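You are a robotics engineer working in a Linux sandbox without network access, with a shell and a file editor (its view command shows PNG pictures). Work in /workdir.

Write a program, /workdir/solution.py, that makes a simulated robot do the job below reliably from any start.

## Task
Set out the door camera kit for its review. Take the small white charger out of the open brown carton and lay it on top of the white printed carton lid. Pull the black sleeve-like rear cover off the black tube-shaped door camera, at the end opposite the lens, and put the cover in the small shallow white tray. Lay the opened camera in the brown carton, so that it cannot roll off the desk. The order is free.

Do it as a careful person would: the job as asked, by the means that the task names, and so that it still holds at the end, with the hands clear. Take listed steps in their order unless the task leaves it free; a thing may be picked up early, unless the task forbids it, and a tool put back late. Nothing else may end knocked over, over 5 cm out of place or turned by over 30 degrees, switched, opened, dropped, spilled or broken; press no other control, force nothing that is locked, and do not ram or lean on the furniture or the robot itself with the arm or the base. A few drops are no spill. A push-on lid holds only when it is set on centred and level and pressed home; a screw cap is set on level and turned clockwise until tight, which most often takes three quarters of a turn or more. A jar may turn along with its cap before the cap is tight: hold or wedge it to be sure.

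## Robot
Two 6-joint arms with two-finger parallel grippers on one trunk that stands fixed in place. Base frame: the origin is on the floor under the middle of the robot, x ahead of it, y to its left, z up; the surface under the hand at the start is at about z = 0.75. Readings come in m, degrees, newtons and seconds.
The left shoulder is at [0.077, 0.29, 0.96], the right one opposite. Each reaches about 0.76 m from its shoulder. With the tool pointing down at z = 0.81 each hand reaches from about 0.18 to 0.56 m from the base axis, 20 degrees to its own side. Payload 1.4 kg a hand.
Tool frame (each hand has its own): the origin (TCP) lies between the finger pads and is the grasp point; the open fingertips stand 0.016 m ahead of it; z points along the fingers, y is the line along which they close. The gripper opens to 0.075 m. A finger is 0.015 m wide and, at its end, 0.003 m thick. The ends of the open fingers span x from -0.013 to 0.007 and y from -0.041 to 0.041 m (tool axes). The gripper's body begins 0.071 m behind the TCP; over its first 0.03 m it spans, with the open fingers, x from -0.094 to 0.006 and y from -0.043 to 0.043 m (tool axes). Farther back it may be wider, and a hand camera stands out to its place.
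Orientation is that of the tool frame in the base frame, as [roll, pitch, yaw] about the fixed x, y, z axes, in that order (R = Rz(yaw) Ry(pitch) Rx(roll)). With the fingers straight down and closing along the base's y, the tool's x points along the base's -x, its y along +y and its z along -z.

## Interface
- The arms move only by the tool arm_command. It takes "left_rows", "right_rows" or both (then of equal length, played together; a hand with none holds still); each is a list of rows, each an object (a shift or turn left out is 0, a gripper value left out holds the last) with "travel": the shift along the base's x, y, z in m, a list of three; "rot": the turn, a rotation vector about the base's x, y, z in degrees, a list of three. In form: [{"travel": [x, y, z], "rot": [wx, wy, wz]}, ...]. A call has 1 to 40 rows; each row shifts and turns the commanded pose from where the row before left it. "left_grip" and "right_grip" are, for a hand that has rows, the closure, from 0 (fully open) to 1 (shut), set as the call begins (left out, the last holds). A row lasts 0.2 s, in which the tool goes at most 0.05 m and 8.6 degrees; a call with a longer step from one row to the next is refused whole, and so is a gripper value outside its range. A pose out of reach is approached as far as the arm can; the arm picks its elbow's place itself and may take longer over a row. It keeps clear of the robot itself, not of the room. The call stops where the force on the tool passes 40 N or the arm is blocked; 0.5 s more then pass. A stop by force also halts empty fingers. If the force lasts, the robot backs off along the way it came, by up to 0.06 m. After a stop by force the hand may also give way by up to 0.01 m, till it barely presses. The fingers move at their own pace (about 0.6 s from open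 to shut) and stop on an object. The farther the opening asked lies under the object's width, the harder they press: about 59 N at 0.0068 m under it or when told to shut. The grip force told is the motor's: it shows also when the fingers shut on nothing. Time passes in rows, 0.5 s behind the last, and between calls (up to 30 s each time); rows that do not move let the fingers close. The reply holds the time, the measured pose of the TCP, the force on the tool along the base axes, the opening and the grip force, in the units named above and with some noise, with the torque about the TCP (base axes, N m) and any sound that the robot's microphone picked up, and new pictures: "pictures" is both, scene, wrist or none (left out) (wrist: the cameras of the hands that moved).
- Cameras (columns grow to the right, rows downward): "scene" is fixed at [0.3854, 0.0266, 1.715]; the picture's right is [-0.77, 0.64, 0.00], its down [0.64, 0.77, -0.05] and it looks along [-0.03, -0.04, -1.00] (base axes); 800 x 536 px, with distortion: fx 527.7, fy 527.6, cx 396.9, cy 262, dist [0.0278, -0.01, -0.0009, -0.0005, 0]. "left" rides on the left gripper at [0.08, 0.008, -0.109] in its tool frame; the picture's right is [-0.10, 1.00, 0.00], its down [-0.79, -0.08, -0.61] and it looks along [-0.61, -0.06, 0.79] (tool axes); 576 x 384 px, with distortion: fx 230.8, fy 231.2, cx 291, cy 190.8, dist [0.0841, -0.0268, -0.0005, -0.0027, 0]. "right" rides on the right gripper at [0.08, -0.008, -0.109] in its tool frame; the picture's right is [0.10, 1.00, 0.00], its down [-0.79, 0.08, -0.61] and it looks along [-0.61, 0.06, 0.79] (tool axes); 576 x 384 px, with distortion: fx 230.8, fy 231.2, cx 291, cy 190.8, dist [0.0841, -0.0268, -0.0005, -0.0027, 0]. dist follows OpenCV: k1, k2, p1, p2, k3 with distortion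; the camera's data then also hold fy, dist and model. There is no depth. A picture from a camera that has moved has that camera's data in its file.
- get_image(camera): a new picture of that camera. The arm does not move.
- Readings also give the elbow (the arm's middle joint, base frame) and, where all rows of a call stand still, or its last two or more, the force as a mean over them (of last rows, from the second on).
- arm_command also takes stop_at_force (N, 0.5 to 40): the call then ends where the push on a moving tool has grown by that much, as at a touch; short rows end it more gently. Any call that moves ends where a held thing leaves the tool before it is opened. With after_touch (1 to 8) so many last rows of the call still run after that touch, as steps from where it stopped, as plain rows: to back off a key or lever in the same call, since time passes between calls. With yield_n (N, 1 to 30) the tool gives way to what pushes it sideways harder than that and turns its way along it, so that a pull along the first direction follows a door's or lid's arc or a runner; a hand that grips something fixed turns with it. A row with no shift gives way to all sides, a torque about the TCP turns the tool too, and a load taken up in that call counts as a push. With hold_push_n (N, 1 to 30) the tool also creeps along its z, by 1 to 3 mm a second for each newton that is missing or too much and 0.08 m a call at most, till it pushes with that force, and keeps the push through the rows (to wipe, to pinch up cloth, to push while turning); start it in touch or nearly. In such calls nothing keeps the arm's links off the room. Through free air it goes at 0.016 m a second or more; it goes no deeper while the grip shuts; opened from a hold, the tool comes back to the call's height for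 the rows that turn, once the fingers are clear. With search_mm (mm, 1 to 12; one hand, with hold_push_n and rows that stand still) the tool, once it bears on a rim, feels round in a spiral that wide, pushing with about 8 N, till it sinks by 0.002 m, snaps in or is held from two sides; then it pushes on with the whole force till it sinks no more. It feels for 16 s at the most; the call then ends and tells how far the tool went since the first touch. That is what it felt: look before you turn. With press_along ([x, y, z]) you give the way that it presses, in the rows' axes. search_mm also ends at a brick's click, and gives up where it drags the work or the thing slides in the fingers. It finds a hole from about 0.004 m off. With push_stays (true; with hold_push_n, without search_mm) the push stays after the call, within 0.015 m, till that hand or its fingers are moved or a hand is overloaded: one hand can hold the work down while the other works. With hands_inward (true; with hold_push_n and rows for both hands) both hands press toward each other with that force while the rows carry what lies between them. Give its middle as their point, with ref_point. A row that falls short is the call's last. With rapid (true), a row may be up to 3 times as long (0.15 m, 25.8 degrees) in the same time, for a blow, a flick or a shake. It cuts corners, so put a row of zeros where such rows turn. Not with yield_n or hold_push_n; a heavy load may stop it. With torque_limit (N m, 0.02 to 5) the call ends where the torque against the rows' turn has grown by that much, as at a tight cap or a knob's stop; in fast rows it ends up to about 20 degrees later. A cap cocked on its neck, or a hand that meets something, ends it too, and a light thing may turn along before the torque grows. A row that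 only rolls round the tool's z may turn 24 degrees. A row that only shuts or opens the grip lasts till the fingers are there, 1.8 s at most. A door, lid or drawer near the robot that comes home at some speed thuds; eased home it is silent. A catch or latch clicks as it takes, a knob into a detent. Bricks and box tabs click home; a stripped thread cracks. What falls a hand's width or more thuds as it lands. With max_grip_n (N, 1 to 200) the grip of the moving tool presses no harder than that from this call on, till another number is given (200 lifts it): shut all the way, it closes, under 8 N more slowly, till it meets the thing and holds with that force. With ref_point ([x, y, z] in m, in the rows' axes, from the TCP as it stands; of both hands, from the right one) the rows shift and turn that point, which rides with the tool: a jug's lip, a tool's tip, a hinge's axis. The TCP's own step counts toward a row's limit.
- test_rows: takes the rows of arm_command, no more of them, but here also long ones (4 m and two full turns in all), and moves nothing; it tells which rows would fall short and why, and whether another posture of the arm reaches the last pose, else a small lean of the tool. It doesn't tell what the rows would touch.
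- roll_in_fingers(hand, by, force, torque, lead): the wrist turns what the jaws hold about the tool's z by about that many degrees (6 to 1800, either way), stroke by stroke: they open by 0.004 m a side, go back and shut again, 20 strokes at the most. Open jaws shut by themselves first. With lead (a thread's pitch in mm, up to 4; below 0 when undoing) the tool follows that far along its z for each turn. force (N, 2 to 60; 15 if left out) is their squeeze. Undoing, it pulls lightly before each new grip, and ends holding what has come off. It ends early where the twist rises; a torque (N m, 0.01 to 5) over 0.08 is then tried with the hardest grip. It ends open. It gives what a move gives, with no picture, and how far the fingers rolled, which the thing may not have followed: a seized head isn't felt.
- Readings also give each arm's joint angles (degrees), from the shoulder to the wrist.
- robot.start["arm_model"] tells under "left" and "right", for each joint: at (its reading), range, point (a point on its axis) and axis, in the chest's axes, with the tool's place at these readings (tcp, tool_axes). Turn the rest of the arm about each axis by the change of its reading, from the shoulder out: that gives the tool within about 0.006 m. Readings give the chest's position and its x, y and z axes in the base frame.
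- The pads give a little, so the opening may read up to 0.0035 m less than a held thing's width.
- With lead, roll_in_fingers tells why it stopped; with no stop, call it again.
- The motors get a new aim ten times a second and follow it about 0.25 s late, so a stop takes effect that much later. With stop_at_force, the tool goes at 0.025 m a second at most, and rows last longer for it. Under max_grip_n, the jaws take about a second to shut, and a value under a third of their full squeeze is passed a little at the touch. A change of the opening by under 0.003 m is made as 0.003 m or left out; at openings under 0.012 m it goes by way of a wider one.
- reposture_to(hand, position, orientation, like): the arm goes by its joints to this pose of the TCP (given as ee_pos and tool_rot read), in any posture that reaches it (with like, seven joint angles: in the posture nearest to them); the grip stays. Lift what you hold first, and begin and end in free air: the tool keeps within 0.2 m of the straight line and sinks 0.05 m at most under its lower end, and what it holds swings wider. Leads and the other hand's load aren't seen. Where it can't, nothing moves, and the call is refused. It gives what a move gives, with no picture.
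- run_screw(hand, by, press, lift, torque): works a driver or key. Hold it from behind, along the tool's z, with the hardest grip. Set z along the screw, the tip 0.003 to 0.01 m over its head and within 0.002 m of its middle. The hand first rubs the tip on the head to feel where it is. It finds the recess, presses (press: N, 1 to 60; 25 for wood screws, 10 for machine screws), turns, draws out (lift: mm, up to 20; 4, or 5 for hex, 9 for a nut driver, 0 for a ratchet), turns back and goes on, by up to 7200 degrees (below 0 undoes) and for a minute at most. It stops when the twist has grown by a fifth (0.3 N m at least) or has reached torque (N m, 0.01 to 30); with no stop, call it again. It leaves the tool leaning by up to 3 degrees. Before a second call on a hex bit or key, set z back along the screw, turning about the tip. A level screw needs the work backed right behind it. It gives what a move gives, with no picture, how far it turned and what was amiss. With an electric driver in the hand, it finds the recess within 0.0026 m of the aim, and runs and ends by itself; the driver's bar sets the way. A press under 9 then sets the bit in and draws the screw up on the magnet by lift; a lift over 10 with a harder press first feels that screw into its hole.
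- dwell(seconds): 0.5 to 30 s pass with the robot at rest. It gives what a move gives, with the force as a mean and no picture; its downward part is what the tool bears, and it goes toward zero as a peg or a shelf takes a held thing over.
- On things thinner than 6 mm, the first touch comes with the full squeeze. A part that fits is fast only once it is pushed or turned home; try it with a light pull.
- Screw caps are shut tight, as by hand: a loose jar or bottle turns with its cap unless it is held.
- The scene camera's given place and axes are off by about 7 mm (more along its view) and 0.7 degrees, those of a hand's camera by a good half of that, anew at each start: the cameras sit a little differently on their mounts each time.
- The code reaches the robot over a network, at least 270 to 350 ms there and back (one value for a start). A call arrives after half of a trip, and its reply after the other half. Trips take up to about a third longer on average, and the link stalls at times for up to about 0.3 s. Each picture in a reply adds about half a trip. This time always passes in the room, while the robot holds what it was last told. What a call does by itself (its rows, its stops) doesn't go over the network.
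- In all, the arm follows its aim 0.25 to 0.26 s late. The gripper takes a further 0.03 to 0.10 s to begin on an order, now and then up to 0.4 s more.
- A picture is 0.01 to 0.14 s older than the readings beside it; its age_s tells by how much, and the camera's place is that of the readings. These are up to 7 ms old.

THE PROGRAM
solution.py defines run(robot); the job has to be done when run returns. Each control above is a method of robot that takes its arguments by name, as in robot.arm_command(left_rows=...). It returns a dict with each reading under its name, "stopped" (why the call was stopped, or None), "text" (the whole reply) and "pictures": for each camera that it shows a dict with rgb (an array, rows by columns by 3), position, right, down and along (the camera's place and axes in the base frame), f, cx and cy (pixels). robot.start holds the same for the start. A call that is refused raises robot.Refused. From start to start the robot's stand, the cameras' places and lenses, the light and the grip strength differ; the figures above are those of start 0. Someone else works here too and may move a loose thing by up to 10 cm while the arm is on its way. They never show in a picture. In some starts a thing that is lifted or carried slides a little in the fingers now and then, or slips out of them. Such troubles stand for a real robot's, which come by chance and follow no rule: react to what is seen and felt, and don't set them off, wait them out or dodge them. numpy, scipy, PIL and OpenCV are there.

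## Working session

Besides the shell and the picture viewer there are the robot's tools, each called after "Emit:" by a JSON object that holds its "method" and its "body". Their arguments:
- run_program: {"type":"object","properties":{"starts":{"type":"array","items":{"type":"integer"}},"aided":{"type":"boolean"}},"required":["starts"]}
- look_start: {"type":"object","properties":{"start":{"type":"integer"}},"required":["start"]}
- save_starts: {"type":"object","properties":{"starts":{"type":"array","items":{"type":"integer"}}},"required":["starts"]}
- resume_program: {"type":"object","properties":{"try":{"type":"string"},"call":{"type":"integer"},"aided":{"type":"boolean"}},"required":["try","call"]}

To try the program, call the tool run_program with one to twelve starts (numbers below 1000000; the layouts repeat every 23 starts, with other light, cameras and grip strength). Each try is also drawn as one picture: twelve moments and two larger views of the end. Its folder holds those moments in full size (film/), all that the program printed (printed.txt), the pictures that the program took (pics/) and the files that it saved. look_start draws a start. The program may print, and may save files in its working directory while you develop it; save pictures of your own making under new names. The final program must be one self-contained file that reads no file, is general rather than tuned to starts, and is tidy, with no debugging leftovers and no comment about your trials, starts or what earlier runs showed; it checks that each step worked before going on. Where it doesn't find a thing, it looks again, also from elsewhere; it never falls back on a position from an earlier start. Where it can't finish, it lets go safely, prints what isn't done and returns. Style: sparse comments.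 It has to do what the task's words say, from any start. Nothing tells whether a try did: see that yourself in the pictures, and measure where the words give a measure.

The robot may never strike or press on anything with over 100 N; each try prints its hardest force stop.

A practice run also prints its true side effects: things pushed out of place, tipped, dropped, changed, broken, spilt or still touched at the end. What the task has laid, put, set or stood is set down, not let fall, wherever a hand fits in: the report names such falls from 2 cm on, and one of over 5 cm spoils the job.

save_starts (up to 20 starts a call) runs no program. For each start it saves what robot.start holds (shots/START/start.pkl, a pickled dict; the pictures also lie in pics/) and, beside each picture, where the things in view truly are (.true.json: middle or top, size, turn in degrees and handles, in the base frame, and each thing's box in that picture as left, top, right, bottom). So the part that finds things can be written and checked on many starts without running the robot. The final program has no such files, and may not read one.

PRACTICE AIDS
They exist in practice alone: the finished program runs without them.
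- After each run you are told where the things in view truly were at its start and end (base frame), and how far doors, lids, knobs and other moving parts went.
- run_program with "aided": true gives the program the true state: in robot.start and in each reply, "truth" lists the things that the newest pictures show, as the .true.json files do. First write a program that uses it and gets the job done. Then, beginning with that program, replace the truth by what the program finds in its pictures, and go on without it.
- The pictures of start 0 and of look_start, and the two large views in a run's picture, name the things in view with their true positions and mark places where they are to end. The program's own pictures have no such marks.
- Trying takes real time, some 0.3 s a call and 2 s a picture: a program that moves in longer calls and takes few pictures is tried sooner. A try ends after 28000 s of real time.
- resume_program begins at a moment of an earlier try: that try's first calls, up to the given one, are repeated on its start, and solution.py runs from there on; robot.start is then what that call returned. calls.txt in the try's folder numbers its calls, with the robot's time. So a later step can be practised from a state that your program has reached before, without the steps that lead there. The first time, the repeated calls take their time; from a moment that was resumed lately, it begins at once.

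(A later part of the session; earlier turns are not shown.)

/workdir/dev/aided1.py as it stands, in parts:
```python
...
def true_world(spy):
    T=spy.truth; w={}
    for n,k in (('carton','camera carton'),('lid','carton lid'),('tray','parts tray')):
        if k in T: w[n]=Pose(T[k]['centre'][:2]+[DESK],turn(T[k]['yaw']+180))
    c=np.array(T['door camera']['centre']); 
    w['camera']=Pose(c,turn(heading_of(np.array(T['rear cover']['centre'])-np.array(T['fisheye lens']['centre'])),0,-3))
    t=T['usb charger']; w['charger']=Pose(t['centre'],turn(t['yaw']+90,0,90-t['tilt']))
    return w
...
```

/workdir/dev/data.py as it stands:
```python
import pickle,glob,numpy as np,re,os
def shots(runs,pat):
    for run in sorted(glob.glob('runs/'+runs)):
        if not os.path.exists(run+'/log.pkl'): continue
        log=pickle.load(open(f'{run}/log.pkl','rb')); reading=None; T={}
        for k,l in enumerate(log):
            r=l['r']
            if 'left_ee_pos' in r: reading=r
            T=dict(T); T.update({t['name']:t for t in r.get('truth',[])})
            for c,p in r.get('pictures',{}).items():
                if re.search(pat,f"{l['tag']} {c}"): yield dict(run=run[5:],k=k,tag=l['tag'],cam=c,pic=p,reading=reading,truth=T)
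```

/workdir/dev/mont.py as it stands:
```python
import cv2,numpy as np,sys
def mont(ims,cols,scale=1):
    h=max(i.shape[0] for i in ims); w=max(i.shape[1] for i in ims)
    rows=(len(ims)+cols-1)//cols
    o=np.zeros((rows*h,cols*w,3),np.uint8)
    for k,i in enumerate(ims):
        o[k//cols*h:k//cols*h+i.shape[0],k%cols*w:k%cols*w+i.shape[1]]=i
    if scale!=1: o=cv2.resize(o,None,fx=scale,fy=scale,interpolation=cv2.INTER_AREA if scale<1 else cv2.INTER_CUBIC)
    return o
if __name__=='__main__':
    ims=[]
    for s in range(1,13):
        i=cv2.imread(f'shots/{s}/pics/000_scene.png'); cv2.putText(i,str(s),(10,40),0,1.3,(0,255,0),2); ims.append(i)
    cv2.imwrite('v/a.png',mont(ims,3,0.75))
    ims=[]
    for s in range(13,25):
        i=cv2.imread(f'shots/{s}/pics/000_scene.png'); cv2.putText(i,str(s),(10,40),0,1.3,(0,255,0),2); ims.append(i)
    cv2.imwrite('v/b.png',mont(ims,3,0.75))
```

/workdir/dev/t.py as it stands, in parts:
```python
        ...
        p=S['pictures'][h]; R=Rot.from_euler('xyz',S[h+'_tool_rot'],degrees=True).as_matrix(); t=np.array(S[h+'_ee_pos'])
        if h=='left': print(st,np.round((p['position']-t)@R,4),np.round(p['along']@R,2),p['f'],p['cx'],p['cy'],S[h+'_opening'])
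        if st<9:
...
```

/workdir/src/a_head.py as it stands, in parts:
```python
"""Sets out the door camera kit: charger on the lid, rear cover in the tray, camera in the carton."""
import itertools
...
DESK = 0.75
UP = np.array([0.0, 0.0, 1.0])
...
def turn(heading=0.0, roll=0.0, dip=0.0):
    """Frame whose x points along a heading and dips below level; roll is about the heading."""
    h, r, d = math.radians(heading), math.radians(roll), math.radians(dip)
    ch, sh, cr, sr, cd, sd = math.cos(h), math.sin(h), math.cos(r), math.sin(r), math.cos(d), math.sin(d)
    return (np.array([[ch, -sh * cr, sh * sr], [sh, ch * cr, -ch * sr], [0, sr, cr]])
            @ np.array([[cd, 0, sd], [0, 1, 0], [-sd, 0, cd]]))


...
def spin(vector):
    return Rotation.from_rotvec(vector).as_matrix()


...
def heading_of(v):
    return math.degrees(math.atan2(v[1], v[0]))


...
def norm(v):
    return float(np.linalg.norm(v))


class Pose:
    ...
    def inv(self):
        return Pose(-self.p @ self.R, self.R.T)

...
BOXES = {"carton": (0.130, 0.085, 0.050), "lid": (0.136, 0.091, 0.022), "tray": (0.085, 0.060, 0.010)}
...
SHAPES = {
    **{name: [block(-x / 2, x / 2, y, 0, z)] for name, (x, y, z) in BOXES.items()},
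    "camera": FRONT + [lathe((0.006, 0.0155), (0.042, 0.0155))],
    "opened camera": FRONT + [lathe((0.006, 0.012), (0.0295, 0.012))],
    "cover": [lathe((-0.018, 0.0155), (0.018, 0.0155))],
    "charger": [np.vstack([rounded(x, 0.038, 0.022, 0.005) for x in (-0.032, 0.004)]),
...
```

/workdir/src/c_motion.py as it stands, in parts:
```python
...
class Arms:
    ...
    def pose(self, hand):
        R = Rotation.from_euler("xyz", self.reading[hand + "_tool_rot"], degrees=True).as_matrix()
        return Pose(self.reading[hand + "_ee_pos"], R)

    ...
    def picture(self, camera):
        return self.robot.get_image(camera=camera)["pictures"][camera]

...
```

View /workdir/v/a.png

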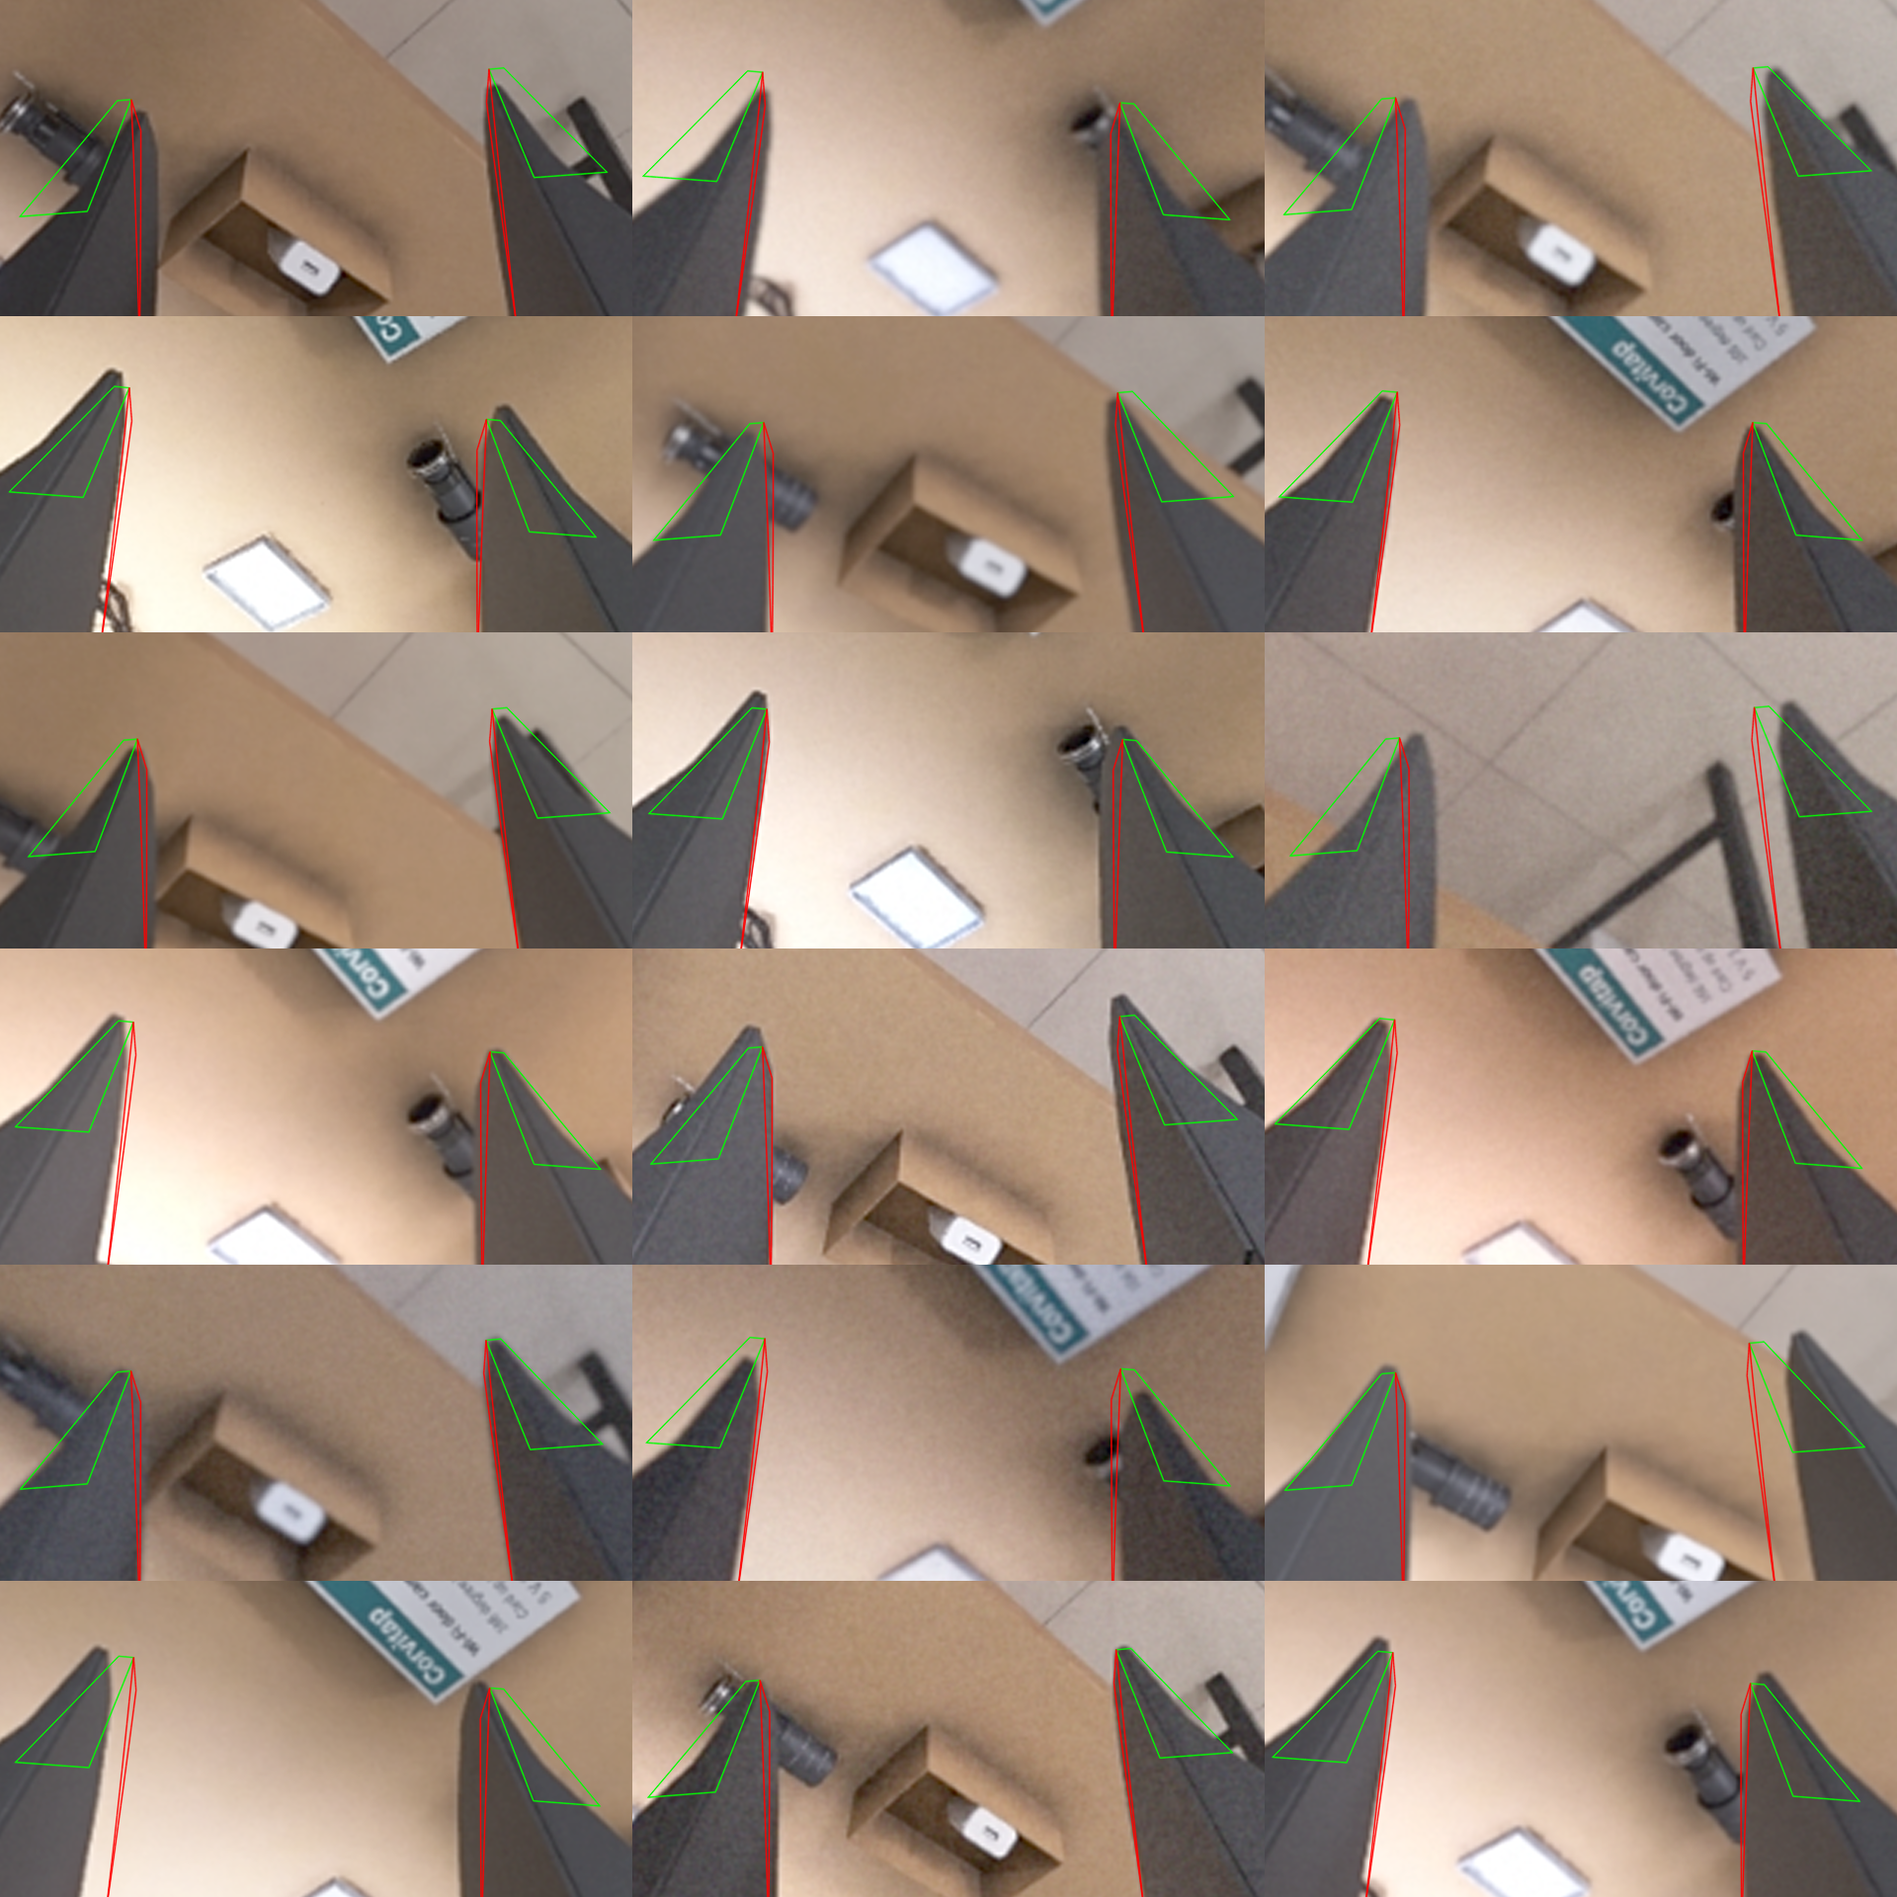

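```bash
cd /workdir && cat > src/b_vision.py <<'E'


# ---------------------------------------------------------------- pictures

# How the logarithms of red, green and blue change from outside an edge to its inside.
BLACK = np.array([-2.2, -0.6, 1.0])
WHITE = np.array([-3.0, 0.5, 4.0])
DARK = np.array([-0.8, -0.8, -0.8])
TEAL = np.array([-2.5, 1.0, 0.5])
EITHER = np.zeros(3)


class View:
    def __init__(self, picture, shift=0.0):
        u, _, vt = np.linalg.svd(np.c_[picture["right"], picture["down"], picture["along"]])
        self.camera = Pose(np.array(picture["position"]) + shift, u @ vt)
        self.focal = np.array([picture["f"], picture.get("fy", picture["f"])])
        self.centre = np.array([picture["cx"], picture["cy"]])
        self.lens = picture.get("dist", np.zeros(5))
        rgb = cv2.GaussianBlur(picture["rgb"].astype(np.float32), (0, 0), 0.7) + 8
        self.pixels = np.dstack([rgb, np.ones(rgb.shape[:2], np.float32)])
        self.pivot = None

    def project(self, points):
        local = (points - self.camera.p) @ self.camera.R
        depth = np.maximum(local[..., 2], np.maximum(np.hypot(local[..., 0], local[..., 1]) / 1.9, 1e-3))
        x, y = local[..., 0] / depth, local[..., 1] / depth
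        k1, k2, p1, p2, k3 = self.lens
        r = x * x + y * y
        gain = 1 + r * (k1 + r * (k2 + r * k3))
        return np.stack([x * gain + 2 * p1 * x * y + p2 * (r + 2 * x * x),
                         y * gain + 2 * p2 * x * y + p1 * (r + 2 * y * y)], -1) * self.focal + self.centre

    def sample(self, pixels):
        """Colours at a grid of pixel places, and whether the picture shows them."""
        values = cv2.remap(self.pixels, pixels.astype(np.float32), None, cv2.INTER_LINEAR, borderValue=(8, 8, 8, 0))
        return values[..., :3], values[..., 3] > 0.99

    def hide(self, points, margin=4):
        hull = cv2.convexHull(np.round(self.project(points)).astype(np.int32))
        shown = self.pixels[..., 3].copy()
        cv2.fillConvexPoly(shown, hull, 0)
        cv2.polylines(shown, [hull], True, 0, 2 * margin)
        self.pixels[..., 3] = shown

    def pixel_size(self, point):
        return norm(point - self.camera.p) / self.focal[0]


def flatten(points, eye, toward):
    axis = (toward - eye) / norm(toward - eye)
    across = np.cross(axis, [0.3, 0.5, 0.81])
    basis = np.c_[across / norm(across), np.cross(axis, across) / norm(across), axis]
    local = (points - eye) @ basis
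    return local[:, :2] / local[:, 2:] * norm(toward - eye), basis


def inside(flat, corners, margin):
    hull = cv2.convexHull(corners.astype(np.float32))[:, 0]
    sides = np.roll(hull, -1, 0) - hull
    normals = sides[:, ::-1] * [1, -1] / np.linalg.norm(sides, axis=1)[:, None]
    return (flat @ normals.T - (hull * normals).sum(1)).max(1) < -margin


def silhouette(parts, eye, spacing):
    """Points along the outline of convex parts as an eye sees them, and the outward directions."""
    middle = np.vstack(parts).mean(0)
    flats, bases = zip(*(flatten(part, eye, middle) for part in parts))
    points, outward = [], []
    for part, flat in zip(parts, flats):
        order = cv2.convexHull(flat.astype(np.float32), returnPoints=False).ravel()
        sides = flat[np.roll(order, -1)] - flat[order]
        lengths = np.linalg.norm(sides, axis=1)
        ends = np.cumsum(lengths)
        places = np.arange(spacing / 2, ends[-1], spacing)
        side = np.searchsorted(ends, places)
        back = ((ends[side] - places) / lengths[side])[:, None]
        on_hull = back * part[order][side] + (1 - back) * part[np.roll(order, -1)][side]
        free = np.ones(len(side), bool)
        for other in flats:
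            if other is not flat:
                free &= ~inside(flatten(on_hull, eye, middle)[0], other, -1e-4)
        points.append(on_hull[free])
        outward.append(((sides[side, ::-1] * [1, -1] / lengths[side, None]) @ bases[0][:, :2].T)[free])
    return np.vstack(points), np.vstack(outward)


def border(x0, x1, y0, y1, z, spacing):
    """Points along a level rectangle, and the outward directions."""
    xs, ys = np.arange(x0 + spacing / 2, x1, spacing), np.arange(y0 + spacing / 2, y1, spacing)
    points = [(x, y, z) for y in (y0, y1) for x in xs] + [(x, y, z) for x in (x0, x1) for y in ys]
    return np.array(points), np.repeat([[0, -1, 0], [0, 1, 0], [-1, 0, 0], [1, 0, 0]], [len(xs)] * 2 + [len(ys)] * 2, 0)


def edges(name, pose, eye, spacing, look=None):
    """The edges that a thing shows, in its own frame: points, outward directions and colour changes."""
    eye = pose.inv(eye)
    if name == "carton":
        x, y, z = BOXES[name]
        rim = border(-x / 2 + 0.001, x / 2 - 0.001, -y / 2 + 0.001, y / 2 - 0.001, z, spacing)
        floor = border(-x / 2 + 0.002, x / 2 - 0.002, -y / 2 + 0.002, y / 2 - 0.002, 0.002, spacing)
        through = floor[0] + (eye - floor[0]) * (z - 0.002) / max(eye[2] - 0.002, z)
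        seen = (np.abs(through[:, :2]) < [x / 2 - 0.005, y / 2 - 0.005]).all(1)
        groups = [(*rim, DARK), (floor[0][seen], floor[1][seen], DARK)]
    else:
        groups = [(*silhouette(SHAPES[name], eye, spacing), LOOKS[name] if look is None else look)]
    if name == "lid":
        groups.append((*border(*STRIPE, BOXES[name][2], spacing), TEAL))
    return (np.vstack([g[0] for g in groups]), np.vstack([g[1] for g in groups]),
            np.vstack([np.tile(g[2], (len(g[0]), 1)) for g in groups]))


def response(change, colours):
    """How well changes of colour across edges agree with what is expected there."""
    signed = np.einsum("ijk,ik->ij", change, colours)
    return np.where(colours.any(1)[:, None], signed, 3 * np.abs(change).sum(2))


def fit(view, model, pose, spread, reach, pivot=None):
    """Moves a pose until the model's edges lie on the picture's.

    spread tells how far the pose may shift, and turn about the pivot, along the base axes.
    Returns the six amounts and the share of the edges that the picture bears out.
    """
    pivot = pose.p if pivot is None else pivot
    size = view.pixel_size(pose.p)
    amounts, share = np.zeros(6), 0.0
    for width in np.geomspace(max(reach / size, 2.5), 2.5, 7).tolist() + [2.5] * 3:
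        now = moved(pose, amounts, pivot)
        points, outward, colours = model(now, view.camera.p, max(0.002, 2 * size))
        points, outward = now(points), outward @ now.R.T
        at = view.project(points)
        along = view.project(points + 1e-4 * np.cross(outward, pose_normal(now, points, outward, view))) - at
        normals = along[:, ::-1] * [1, -1] / np.maximum(np.linalg.norm(along, axis=1), 1e-9)[:, None]
        normals *= np.sign(((view.project(points + 1e-4 * outward) - at) * normals).sum(1))[:, None]
        steps = np.arange(-math.ceil(width) - 2, math.ceil(width) + 2.1, 0.5)
        rgb, shown = view.sample(at[:, None] + steps[:, None] * normals[:, None])
        shown = shown[:, :-4] & shown[:, 4:]
        strength = response((rgb[:, :-4] - rgb[:, 4:]) / rgb.mean(1, keepdims=True), colours) * shown
        steps = steps[2:-2]
        peaks = np.pad((strength[:, 1:-1] >= strength[:, :-2]) & (strength[:, 1:-1] >= strength[:, 2:])
                       & shown[:, :-2] & shown[:, 2:], ((0, 0), (1, 1)))
        merit = np.tanh(np.maximum(strength, 0) / 0.5) * peaks * np.exp(-(steps / width) ** 2)
        best, rows = merit[:, 1:-1].argmax(1) + 1, np.arange(len(at))
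        a, b, c = (strength[rows, best + k] for k in (-1, 0, 1))
        offsets = steps[best] + 0.25 * np.clip((c - a) / np.maximum(2 * b - a - c, 1e-6), -1, 1)
        trust = np.tanh(np.maximum(b, 0) / 0.25) * peaks[rows, best]
        motions = np.concatenate([np.tile(np.eye(3)[:, None], (1, len(at), 1)),
                                  np.cross(np.eye(3)[:, None], points - now.p - 0 * pivot)])
        motions[3:5] = np.cross(np.eye(3)[:2, None], points - pivot)
        slopes = ((view.project(points + 1e-4 * motions) - at) * normals).sum(2).T / 1e-4
        step = np.zeros(6)
        for _ in range(4):
            weights = trust / (1 + ((offsets - slopes @ step) / (0.3 * width)) ** 2) ** 2 * 0.3
            step = np.linalg.solve(slopes.T * weights @ slopes + np.diag(spread ** -2.0),
                                   slopes.T * weights @ offsets - amounts * spread ** -2.0)
        amounts += step
        visible = shown[:, len(steps) // 2]
        share = (trust * np.exp(-((offsets - slopes @ step) / max(1.2, 0.0012 / size)) ** 2)).sum() / max(visible.sum(), 0.6 * len(at))
    return amounts, share
E
echo
```

```text
(no output)
```

```bash
cd /workdir && cat > src/b_vision.py <<'E'


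# ---------------------------------------------------------------- pictures

# How red, green and blue change, in proportion, from outside an edge to its inside.
BLACK = np.array([-2.2, -0.6, 1.0])
WHITE = np.array([-3.0, 0.5, 4.0])
DARK = np.array([-0.8, -0.8, -0.8])
TEAL = np.array([-2.5, 1.0, 0.5])
EITHER = np.zeros(3)
LOOKS = {"lid": WHITE, "tray": WHITE, "charger": WHITE, "camera": BLACK, "opened camera": BLACK, "cover": BLACK}
STRIPE = (-0.064, 0.064, -0.042, -0.023)


class View:
    def __init__(self, picture, shift=0.0):
        u, _, vt = np.linalg.svd(np.c_[picture["right"], picture["down"], picture["along"]])
        self.camera = Pose(np.array(picture["position"]) + shift, u @ vt)
        self.focal = np.array([picture["f"], picture.get("fy", picture["f"])])
        self.centre = np.array([picture["cx"], picture["cy"]])
        self.lens = picture.get("dist", np.zeros(5))
        rgb = cv2.GaussianBlur(picture["rgb"].astype(np.float32), (0, 0), 0.7) + 8
        self.pixels = np.dstack([rgb, np.ones(rgb.shape[:2], np.float32)])

    def project(self, points):
        local = (points - self.camera.p) @ self.camera.R
        depth = np.maximum(local[..., 2], np.maximum(np.hypot(local[..., 0], local[..., 1]) / 1.9, 1e-3))
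        x, y = local[..., 0] / depth, local[..., 1] / depth
        k1, k2, p1, p2, k3 = self.lens
        r = x * x + y * y
        gain = 1 + r * (k1 + r * (k2 + r * k3))
        return np.stack([x * gain + 2 * p1 * x * y + p2 * (r + 2 * x * x),
                         y * gain + 2 * p2 * x * y + p1 * (r + 2 * y * y)], -1) * self.focal + self.centre

    def sample(self, pixels):
        """Colours at a grid of places in the picture, and whether it shows them."""
        values = cv2.remap(self.pixels, pixels.astype(np.float32), None, cv2.INTER_LINEAR, borderValue=(8, 8, 8, 0))
        return values[..., :3], values[..., 3] > 0.99

    def hide(self, points, margin=3):
        hull = cv2.convexHull(np.round(self.project(points)).astype(np.int32))
        shown = self.pixels[..., 3].copy()
        cv2.fillConvexPoly(shown, hull, 0)
        cv2.polylines(shown, [hull], True, 0, 2 * margin)
        self.pixels[..., 3] = shown

    def pixel_size(self, point):
        return norm(point - self.camera.p) / self.focal[0]


def across(tangents):
    return tangents[:, ::-1] * [1, -1] / np.maximum(np.linalg.norm(tangents, axis=1, keepdims=True), 1e-12)


def silhouette(parts, eye, spacing):
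    """Points and tangents along the outline of convex parts, anticlockwise as the eye sees it."""
    axis = np.vstack(parts).mean(0) - eye
    basis = turn(heading_of(axis), 0, -math.degrees(math.asin(axis[2] / norm(axis))))[:, [2, 1, 0]]

    def flat(points):
        local = (points - eye) @ basis
        return local[:, :2] / local[:, 2:] * norm(axis)

    rings = []
    for part in parts:
        ring = part[cv2.convexHull(flat(part).astype(np.float32), returnPoints=False).ravel()]
        rings.append(np.vstack([ring, ring[:1]]))
    flats = [flat(ring) for ring in rings]
    sides = [np.diff(corners, axis=0) for corners in flats]
    points, tangents = [], []
    for k, ring in enumerate(rings):
        lengths = np.linalg.norm(sides[k], axis=1)
        ends = np.cumsum(lengths)
        places = np.arange(spacing / 2, ends[-1], spacing)
        side = np.searchsorted(ends, places)
        along = np.diff(ring, axis=0)[side] / lengths[side, None]
        on_ring = ring[side + 1] - along * (ends[side] - places)[:, None]
        free, on_flat = np.ones(len(side), bool), flat(on_ring)
        for other in set(range(len(rings))) - {k}:
            normals = across(sides[other])
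            free &= (on_flat @ normals.T - (flats[other][1:] * normals).sum(1)).max(1) > (1e-4 if other < k else -1e-4)
        points.append(on_ring[free])
        tangents.append(along[free])
    return np.vstack(points), np.vstack(tangents)


def border(x0, x1, y0, y1, z, spacing):
    """Points and tangents along a level rectangle, anticlockwise from above."""
    xs, ys = (np.linspace(a, b, 2 * math.ceil((b - a) / spacing) + 1)[1::2] for a, b in ((x0, x1), (y0, y1)))
    points = [(x, y, z) for y in (y0, y1) for x in xs] + [(x, y, z) for x in (x0, x1) for y in ys]
    return np.array(points), np.repeat([[1, 0, 0], [-1, 0, 0], [0, -1, 0], [0, 1, 0]], [len(xs)] * 2 + [len(ys)] * 2, 0)


def edges(name, look=None):
    """The model of a thing: a function that gives the points, tangents and colours of its edges."""
    def model(pose, eye, spacing):
        eye = pose.inv(eye)
        if name == "carton":
            x, y, z = BOXES[name]
            rim = border(-x / 2 + 0.001, x / 2 - 0.001, -y / 2 + 0.001, y / 2 - 0.001, z, spacing)
            floor = border(-x / 2 + 0.002, x / 2 - 0.002, -y / 2 + 0.002, y / 2 - 0.002, 0.002, spacing)
            through = floor[0] + (eye - floor[0]) * z / max(eye[2], z)
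            seen = (np.abs(through[:, :2]) < [x / 2 - 0.006, y / 2 - 0.006]).all(1)
            groups = [(*rim, DARK), (floor[0][seen], floor[1][seen], DARK)]
        else:
            groups = [(*silhouette(SHAPES[name], eye, spacing), LOOKS[name] if look is None else look)]
        if name == "lid":
            groups.append((*border(*STRIPE, BOXES[name][2], spacing), TEAL))
        return (pose(np.vstack([g[0] for g in groups])), np.vstack([g[1] for g in groups]) @ pose.R.T,
                np.vstack([np.tile(g[2], (len(g[0]), 1)) for g in groups]))
    return model


def response(change, colours):
    """How well changes of colour across edges agree with what is expected there."""
    signed = np.einsum("ijk,ik->ij", change, colours.astype(np.float32))
    return signed if colours.any() else 3 * np.abs(change).sum(2)


def moved(pose, amounts, pivot):
    tilt = spin([amounts[3], amounts[4], 0])
    return Pose(pivot + tilt @ (pose.p + amounts[:3] - pivot), tilt @ spin(amounts[5] * UP) @ pose.R)


def fit(view, model, pose, spread, reach, pivot=None):
    """Moves a pose until the model's edges lie on the picture's.

    spread tells how far it may shift, tilt about the pivot and turn. Returns these six amounts
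    and the share of the edges that the picture bears out.
    """
    pivot = pose.p if pivot is None else pivot
    size = view.pixel_size(pose.p)
    stiffness = np.r_[spread[:3], np.radians(spread[3:])] ** -2.0
    amounts, share = np.zeros(6), 0.0
    for width in [*np.geomspace(max(reach / size, 2.5), 2.5, 6), 2.5, 2.5]:
        now = moved(pose, amounts, pivot)
        points, tangents, colours = model(now, view.camera.p, max(0.002, 2 * size))
        at, rows = view.project(points), np.arange(len(points))
        normals = -across(view.project(points + 1e-4 * tangents) - at)
        steps = np.arange(-math.ceil(width) - 2, math.ceil(width) + 2.1, 0.5)
        rgb, shown = view.sample(at[:, None] + steps[:, None] * normals[:, None])
        steps, shown = steps[2:-2], shown[:, :-4] & shown[:, 4:]
        strength = response((rgb[:, :-4] - rgb[:, 4:]) / rgb.mean(1, keepdims=True), colours) * shown
        peaks = (strength[:, 1:-1] >= np.maximum(strength[:, :-2], strength[:, 2:])) & shown[:, :-2] & shown[:, 2:]
        merit = np.tanh(np.maximum(strength[:, 1:-1], 0) / 0.8) * peaks * np.exp(-(steps[1:-1] / width) ** 2)
        best = merit.argmax(1)
        a, b, c = (strength[rows, best + k] for k in range(3))
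        offsets = steps[best + 1] + 0.25 * np.clip((c - a) / np.maximum(2 * b - a - c, 1e-6), -1, 1)
        trust = np.tanh(np.maximum(b, 0) / 0.25) * peaks[rows, best]
        axes = np.eye(3)[:, None]
        motions = np.concatenate([axes + 0 * points, np.cross(axes[:2], points - pivot), np.cross(axes[2:], points - now.p)])
        slopes = ((view.project(points + 1e-4 * motions) - at) * normals).sum(2).T / 1e-4
        step = np.zeros(6)
        for _ in range(4):
            weights = 0.3 * trust / (1 + ((offsets - slopes @ step) / (0.5 * width)) ** 2) ** 2
            step = np.linalg.solve(slopes.T * weights @ slopes + np.diag(stiffness),
                                   slopes.T * weights @ offsets - amounts * stiffness)
        amounts += step
        agreement = trust * np.exp(-((offsets - slopes @ step) / max(1.2, 0.0012 / size)) ** 2)
        share = agreement.sum() / max(shown[:, len(steps) // 2].sum(), 0.6 * len(at))
    return amounts, share


def scan(view, model, poses, level, radius):
    """Slides each pose about on a level plane; returns the best score and place of each."""
    cell, count = 0.002, round(radius / 0.002)
    grid = np.arange(-count - 55, count + 56) * cell
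    middle = poses[0].p
    plane = np.stack(np.broadcast_arrays(middle[0] + grid[:, None], middle[1] + grid, level), -1)
    rgb, shown = view.sample(view.project(plane))
    if shown.mean() < 0.05:
        return []
    logs, shown = np.log(cv2.GaussianBlur(rgb, (0, 0), 0.7)).reshape(-1, 3), shown.ravel()
    shifts = np.array(list(itertools.product(range(-count, count + 1, 2), repeat=2)))
    starts = (shifts + count + 55) @ [len(grid), 1]
    eye, found = view.camera.p, []

    def on_plane(points):
        return (eye + (points - eye) * ((level - eye[2]) / (points[:, 2:] - eye[2])))[:, :2] - middle[:2]

    for pose in poses:
        points, tangents, colours = model(pose, eye, 0.008)
        at = on_plane(points)
        normals = across(on_plane(points + 1e-4 * tangents) - at)
        inner, outer = (np.clip(np.round((at + side * normals) / cell), -55, 55).astype(int) @ [len(grid), 1]
                        for side in (-0.004, 0.004))
        inner, outer = inner[:, None] + starts, outer[:, None] + starts
        seen = shown[inner] & shown[outer]
        scores = (np.tanh(response(logs[inner] - logs[outer], colours) / 0.6) * seen).sum(0)
        scores /= np.maximum(seen.sum(0), 0.7 * len(at))
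        found.append((scores.max(), pose + np.r_[shifts[scores.argmax()] * cell, 0]))
    return found
E
cat > dev/vis.py <<'E'
import os,cv2,numpy as np
G={}
for f in ('a_head','b_vision','c_motion'): exec(compile(open(f'src/{f}.py').read(),f,'exec'),G)
globals().update({k:v for k,v in G.items() if not k.startswith('__')})
def draw(view,items,half=None,size=480,label='',gamma=.6,centre=None):
    """items: list of (model,pose,colour)"""
    im=(255*(np.clip(view.pixels[:,:,2::-1]-8,0,255)/255.)**gamma)
    im=(im*(0.7+0.3*view.pixels[:,:,3:])).astype(np.uint8)
    P=[view.project(m(p,view.camera.p,0.003)[0]) for m,p,_ in items]
    allp=np.vstack(P); c=(allp.min(0)+allp.max(0))/2 if centre is None else np.array(centre); h=half or np.ptp(allp,axis=0).max()*0.62+6
    s=size/(2*h); M=np.array([[s,0,size/2-s*c[0]],[0,s,size/2-s*c[1]]])
    o=cv2.warpAffine(im,M,(size,size),flags=cv2.INTER_CUBIC)
    for q,(_,_,col) in zip(P,items):
        for u in q@M[:,:2].T+M[:,2]:
            if np.abs(u).max()<5000: cv2.circle(o,(int(u[0]*16),int(u[1]*16)),20,col,-1,cv2.LINE_AA,4)
    cv2.putText(o,label,(4,16),0,0.5,(0,0,0),3); cv2.putText(o,label,(4,16),0,0.5,(0,255,255),1)
    return o
def hand_pose(r,h): return Pose(r[h+'_ee_pos'],Rotation.from_euler('xyz',r[h+'_tool_rot'],degrees=True).as_matrix())
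def true_world(T):
    w={}
    for n,k in (('carton','camera carton'),('lid','carton lid'),('tray','parts tray')):
        if k in T: w[n]=Pose(T[k]['centre'][:2]+[DESK],turn(T[k]['yaw']+180))
    if 'door camera' in T and 'fisheye lens' in T:
        c=np.array(T['door camera']['centre']); d=c-np.array(T['fisheye lens']['centre'])
        w['camera']=w['opened camera']=Pose(c,turn(heading_of(d),0,-math.degrees(math.asin(d[2]/norm(d)))))
    if 'usb charger' in T:
        t=T['usb charger']; w['charger']=Pose(t['centre'],turn(t['yaw']+90,0,90-t['tilt']))
    if 'rear cover' in T:
        t=T['rear cover']; w['cover']=Pose(t['centre'],turn(t['yaw']+90,0,90-t['tilt']))
    return w
E
cat > dev/t.py <<'E'
from vis import *
from data import shots
from mont import mont
ims=[]
for tag,names in (('hover charger',['charger','camera','carton']),('after lid',['lid','charger','camera']),('hover camera',['camera','tray']),('after carton',['carton','opened camera']),('over tray',['tray']),('after tray',['cover'])):
  for s in shots('006_start2',tag):
    v=View(s['pic']); w=true_world(s['truth'])
    for n in names:
        m=edges(n,EITHER if (n=='charger' and 'lid' in tag) else None); a,q=fit(v,m,w[n],[.015,.015,.008,3,3,6],0.016)
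        p=moved(w[n],a,w[n].p); print(tag,n,np.round(a[:3]*1000,1),np.round(np.degrees(a[3:]),1),round(q,2))
        ims.append(draw(v,[(m,w[n],(0,0,255)),(m,p,(0,255,0))],label=f'{tag} {n} {q:.2f}'))
cv2.imwrite('v/a.png',mont(ims,4))
E
python3 dev/t.py
```

```text
hover charger charger [-1.2 -6.6  2. ] [-2.7 -1.9  2. ] 0.96
hover charger camera [  5.1 -13.9  -0.6] [-0.3  0.2  2.2] 0.79
hover charger carton [ 3.2 -9.9 -0.3] [-3.4 -2.7  2.6] 0.54
after lid lid [ -5.9 -12.7   3.5] [-2.1 -0.8  3.1] 0.93
after lid charger [-7.9  0.7 24.7] [-0.8  0.3  5.9] 0.66
after lid camera [-6.3 -2.5 -5.5] [-0.3 -0.   3.4] 0.65
hover camera camera [ 6.4 -4.  -0.6] [ 1.6 -1.3  3.2] 0.56
hover camera tray [ 9.1 -1.2  9.3] [-1.4 -1.5  3.2] 0.79
after carton carton [ 7.5 -9.4  2. ] [-4.5 -2.9  2.2] 0.58
after carton opened camera [-9.2  3.8  8.3] [-0.5  0.6  4.6] 0.37
over tray tray [ 7.8 -4.2 -4.5] [-3.5  4.3  3. ] 0.72
over tray tray [14.3  2.6 -5.5] [-4.8  0.7 -3. ] 0.42
after tray cover [ 5.8 -3.2 -7.1] [-0.9  1.5  3.5] 0.87
```

View /workdir/v/a.png

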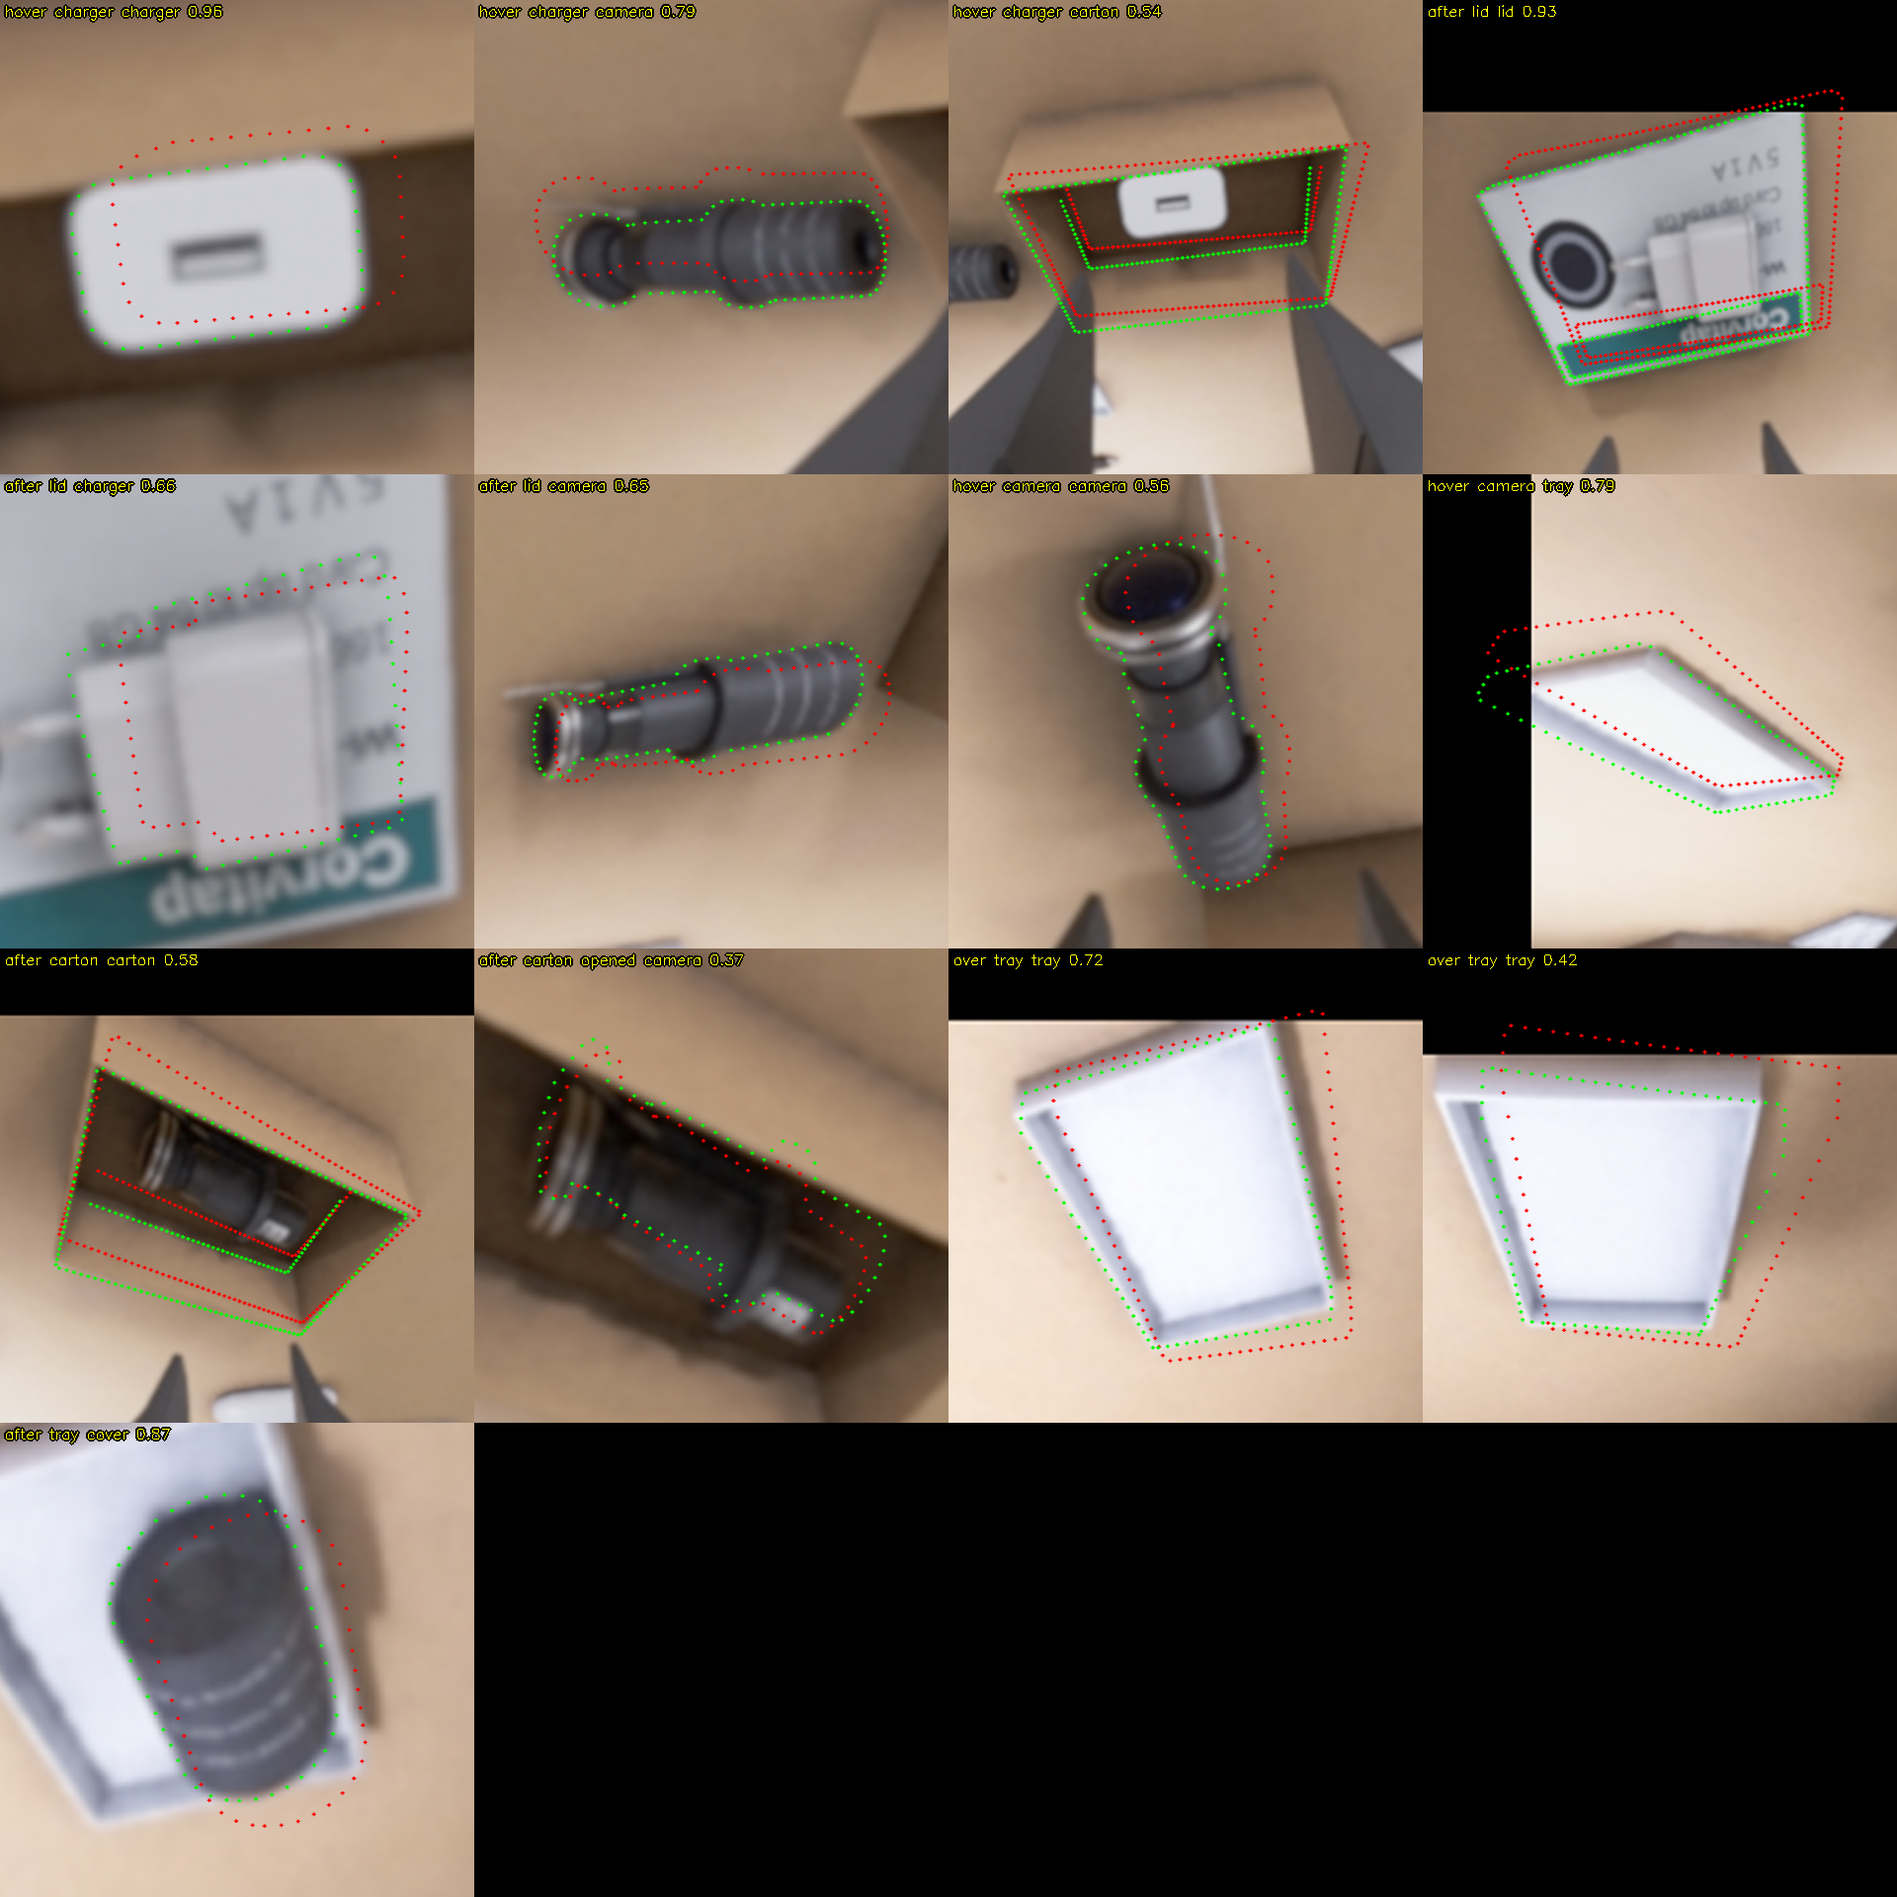

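```bash
cd /workdir && cat > dev/t.py <<'E'
from vis import *
from data import shots
from mont import mont
ims=[]
def rectify(v,frame,z,hx,hy,res=0.0002):
    xs=np.arange(-hx,hx,res); ys=np.arange(hy,-hy,-res)
    P=frame(np.stack(np.broadcast_arrays(xs[None],ys[:,None],z),-1))
    rgb,_=v.sample(v.project(P)); im=(255*(np.clip(rgb[:,:,::-1]-8,0,255)/255.)**.7).astype(np.uint8).copy()
    for k in range(-7,8):
        c=(0,0,255) if k==0 else (0,255,0)
        x=int((k*0.01+hx)/res); y=int((hy-k*0.01)/res)
        im[::6,min(max(x,0),im.shape[1]-1)]=c; im[min(max(y,0),im.shape[0]-1),::6]=c
    return im
for run in ('006_start2','006_start4','006_start10'):
  for s in shots(run,'after lid'):
    v=View(s['pic']); w=true_world(s['truth']); m=edges('lid')
    a,q=fit(v,m,w['lid'],[.015,.015,.008,3,3,6],0.016); L=moved(w['lid'],a,w['lid'].p); E=L*w['lid'].inv
    c=w['charger']; print(s['truth']['usb charger'],np.round(w['lid'].inv(c.p),3))
    ims.append(rectify(v,E*Pose(c.p,turn(c.heading)),0.006,0.06,0.04))
    ims.append(rectify(v,L,0.022,0.075,0.05,0.00025))
    c=w['camera']; m=edges('camera'); a,q=fit(v,m,c,[.015,.015,.008,3,3,6],0.016)
    ims.append(rectify(v,moved(c,a,c.p)*Pose([0,0,0],turn(0,0)),0,0.06,0.04))
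cv2.imwrite('v/a.png',mont(ims,3))
E
python3 dev/t.py
```

```text
{'name': 'usb charger', 'centre': [0.333, 0.008, 0.783], 'size': [0.038, 0.022, 0.064], 'yaw': 132.0, 'tilt': 90, 'foot_top_z': [0.772, 0.793]} [0.011 0.    0.033]
{'name': 'usb charger', 'centre': [0.292, -0.025, 0.783], 'size': [0.038, 0.022, 0.064], 'yaw': 139.0, 'tilt': 90, 'foot_top_z': [0.772, 0.793]} [0.008 0.006 0.033]
{'name': 'usb charger', 'centre': [0.29, -0.031, 0.783], 'size': [0.038, 0.022, 0.064], 'yaw': 137.0, 'tilt': 90, 'foot_top_z': [0.772, 0.793]} [0.003 0.003 0.033]
```

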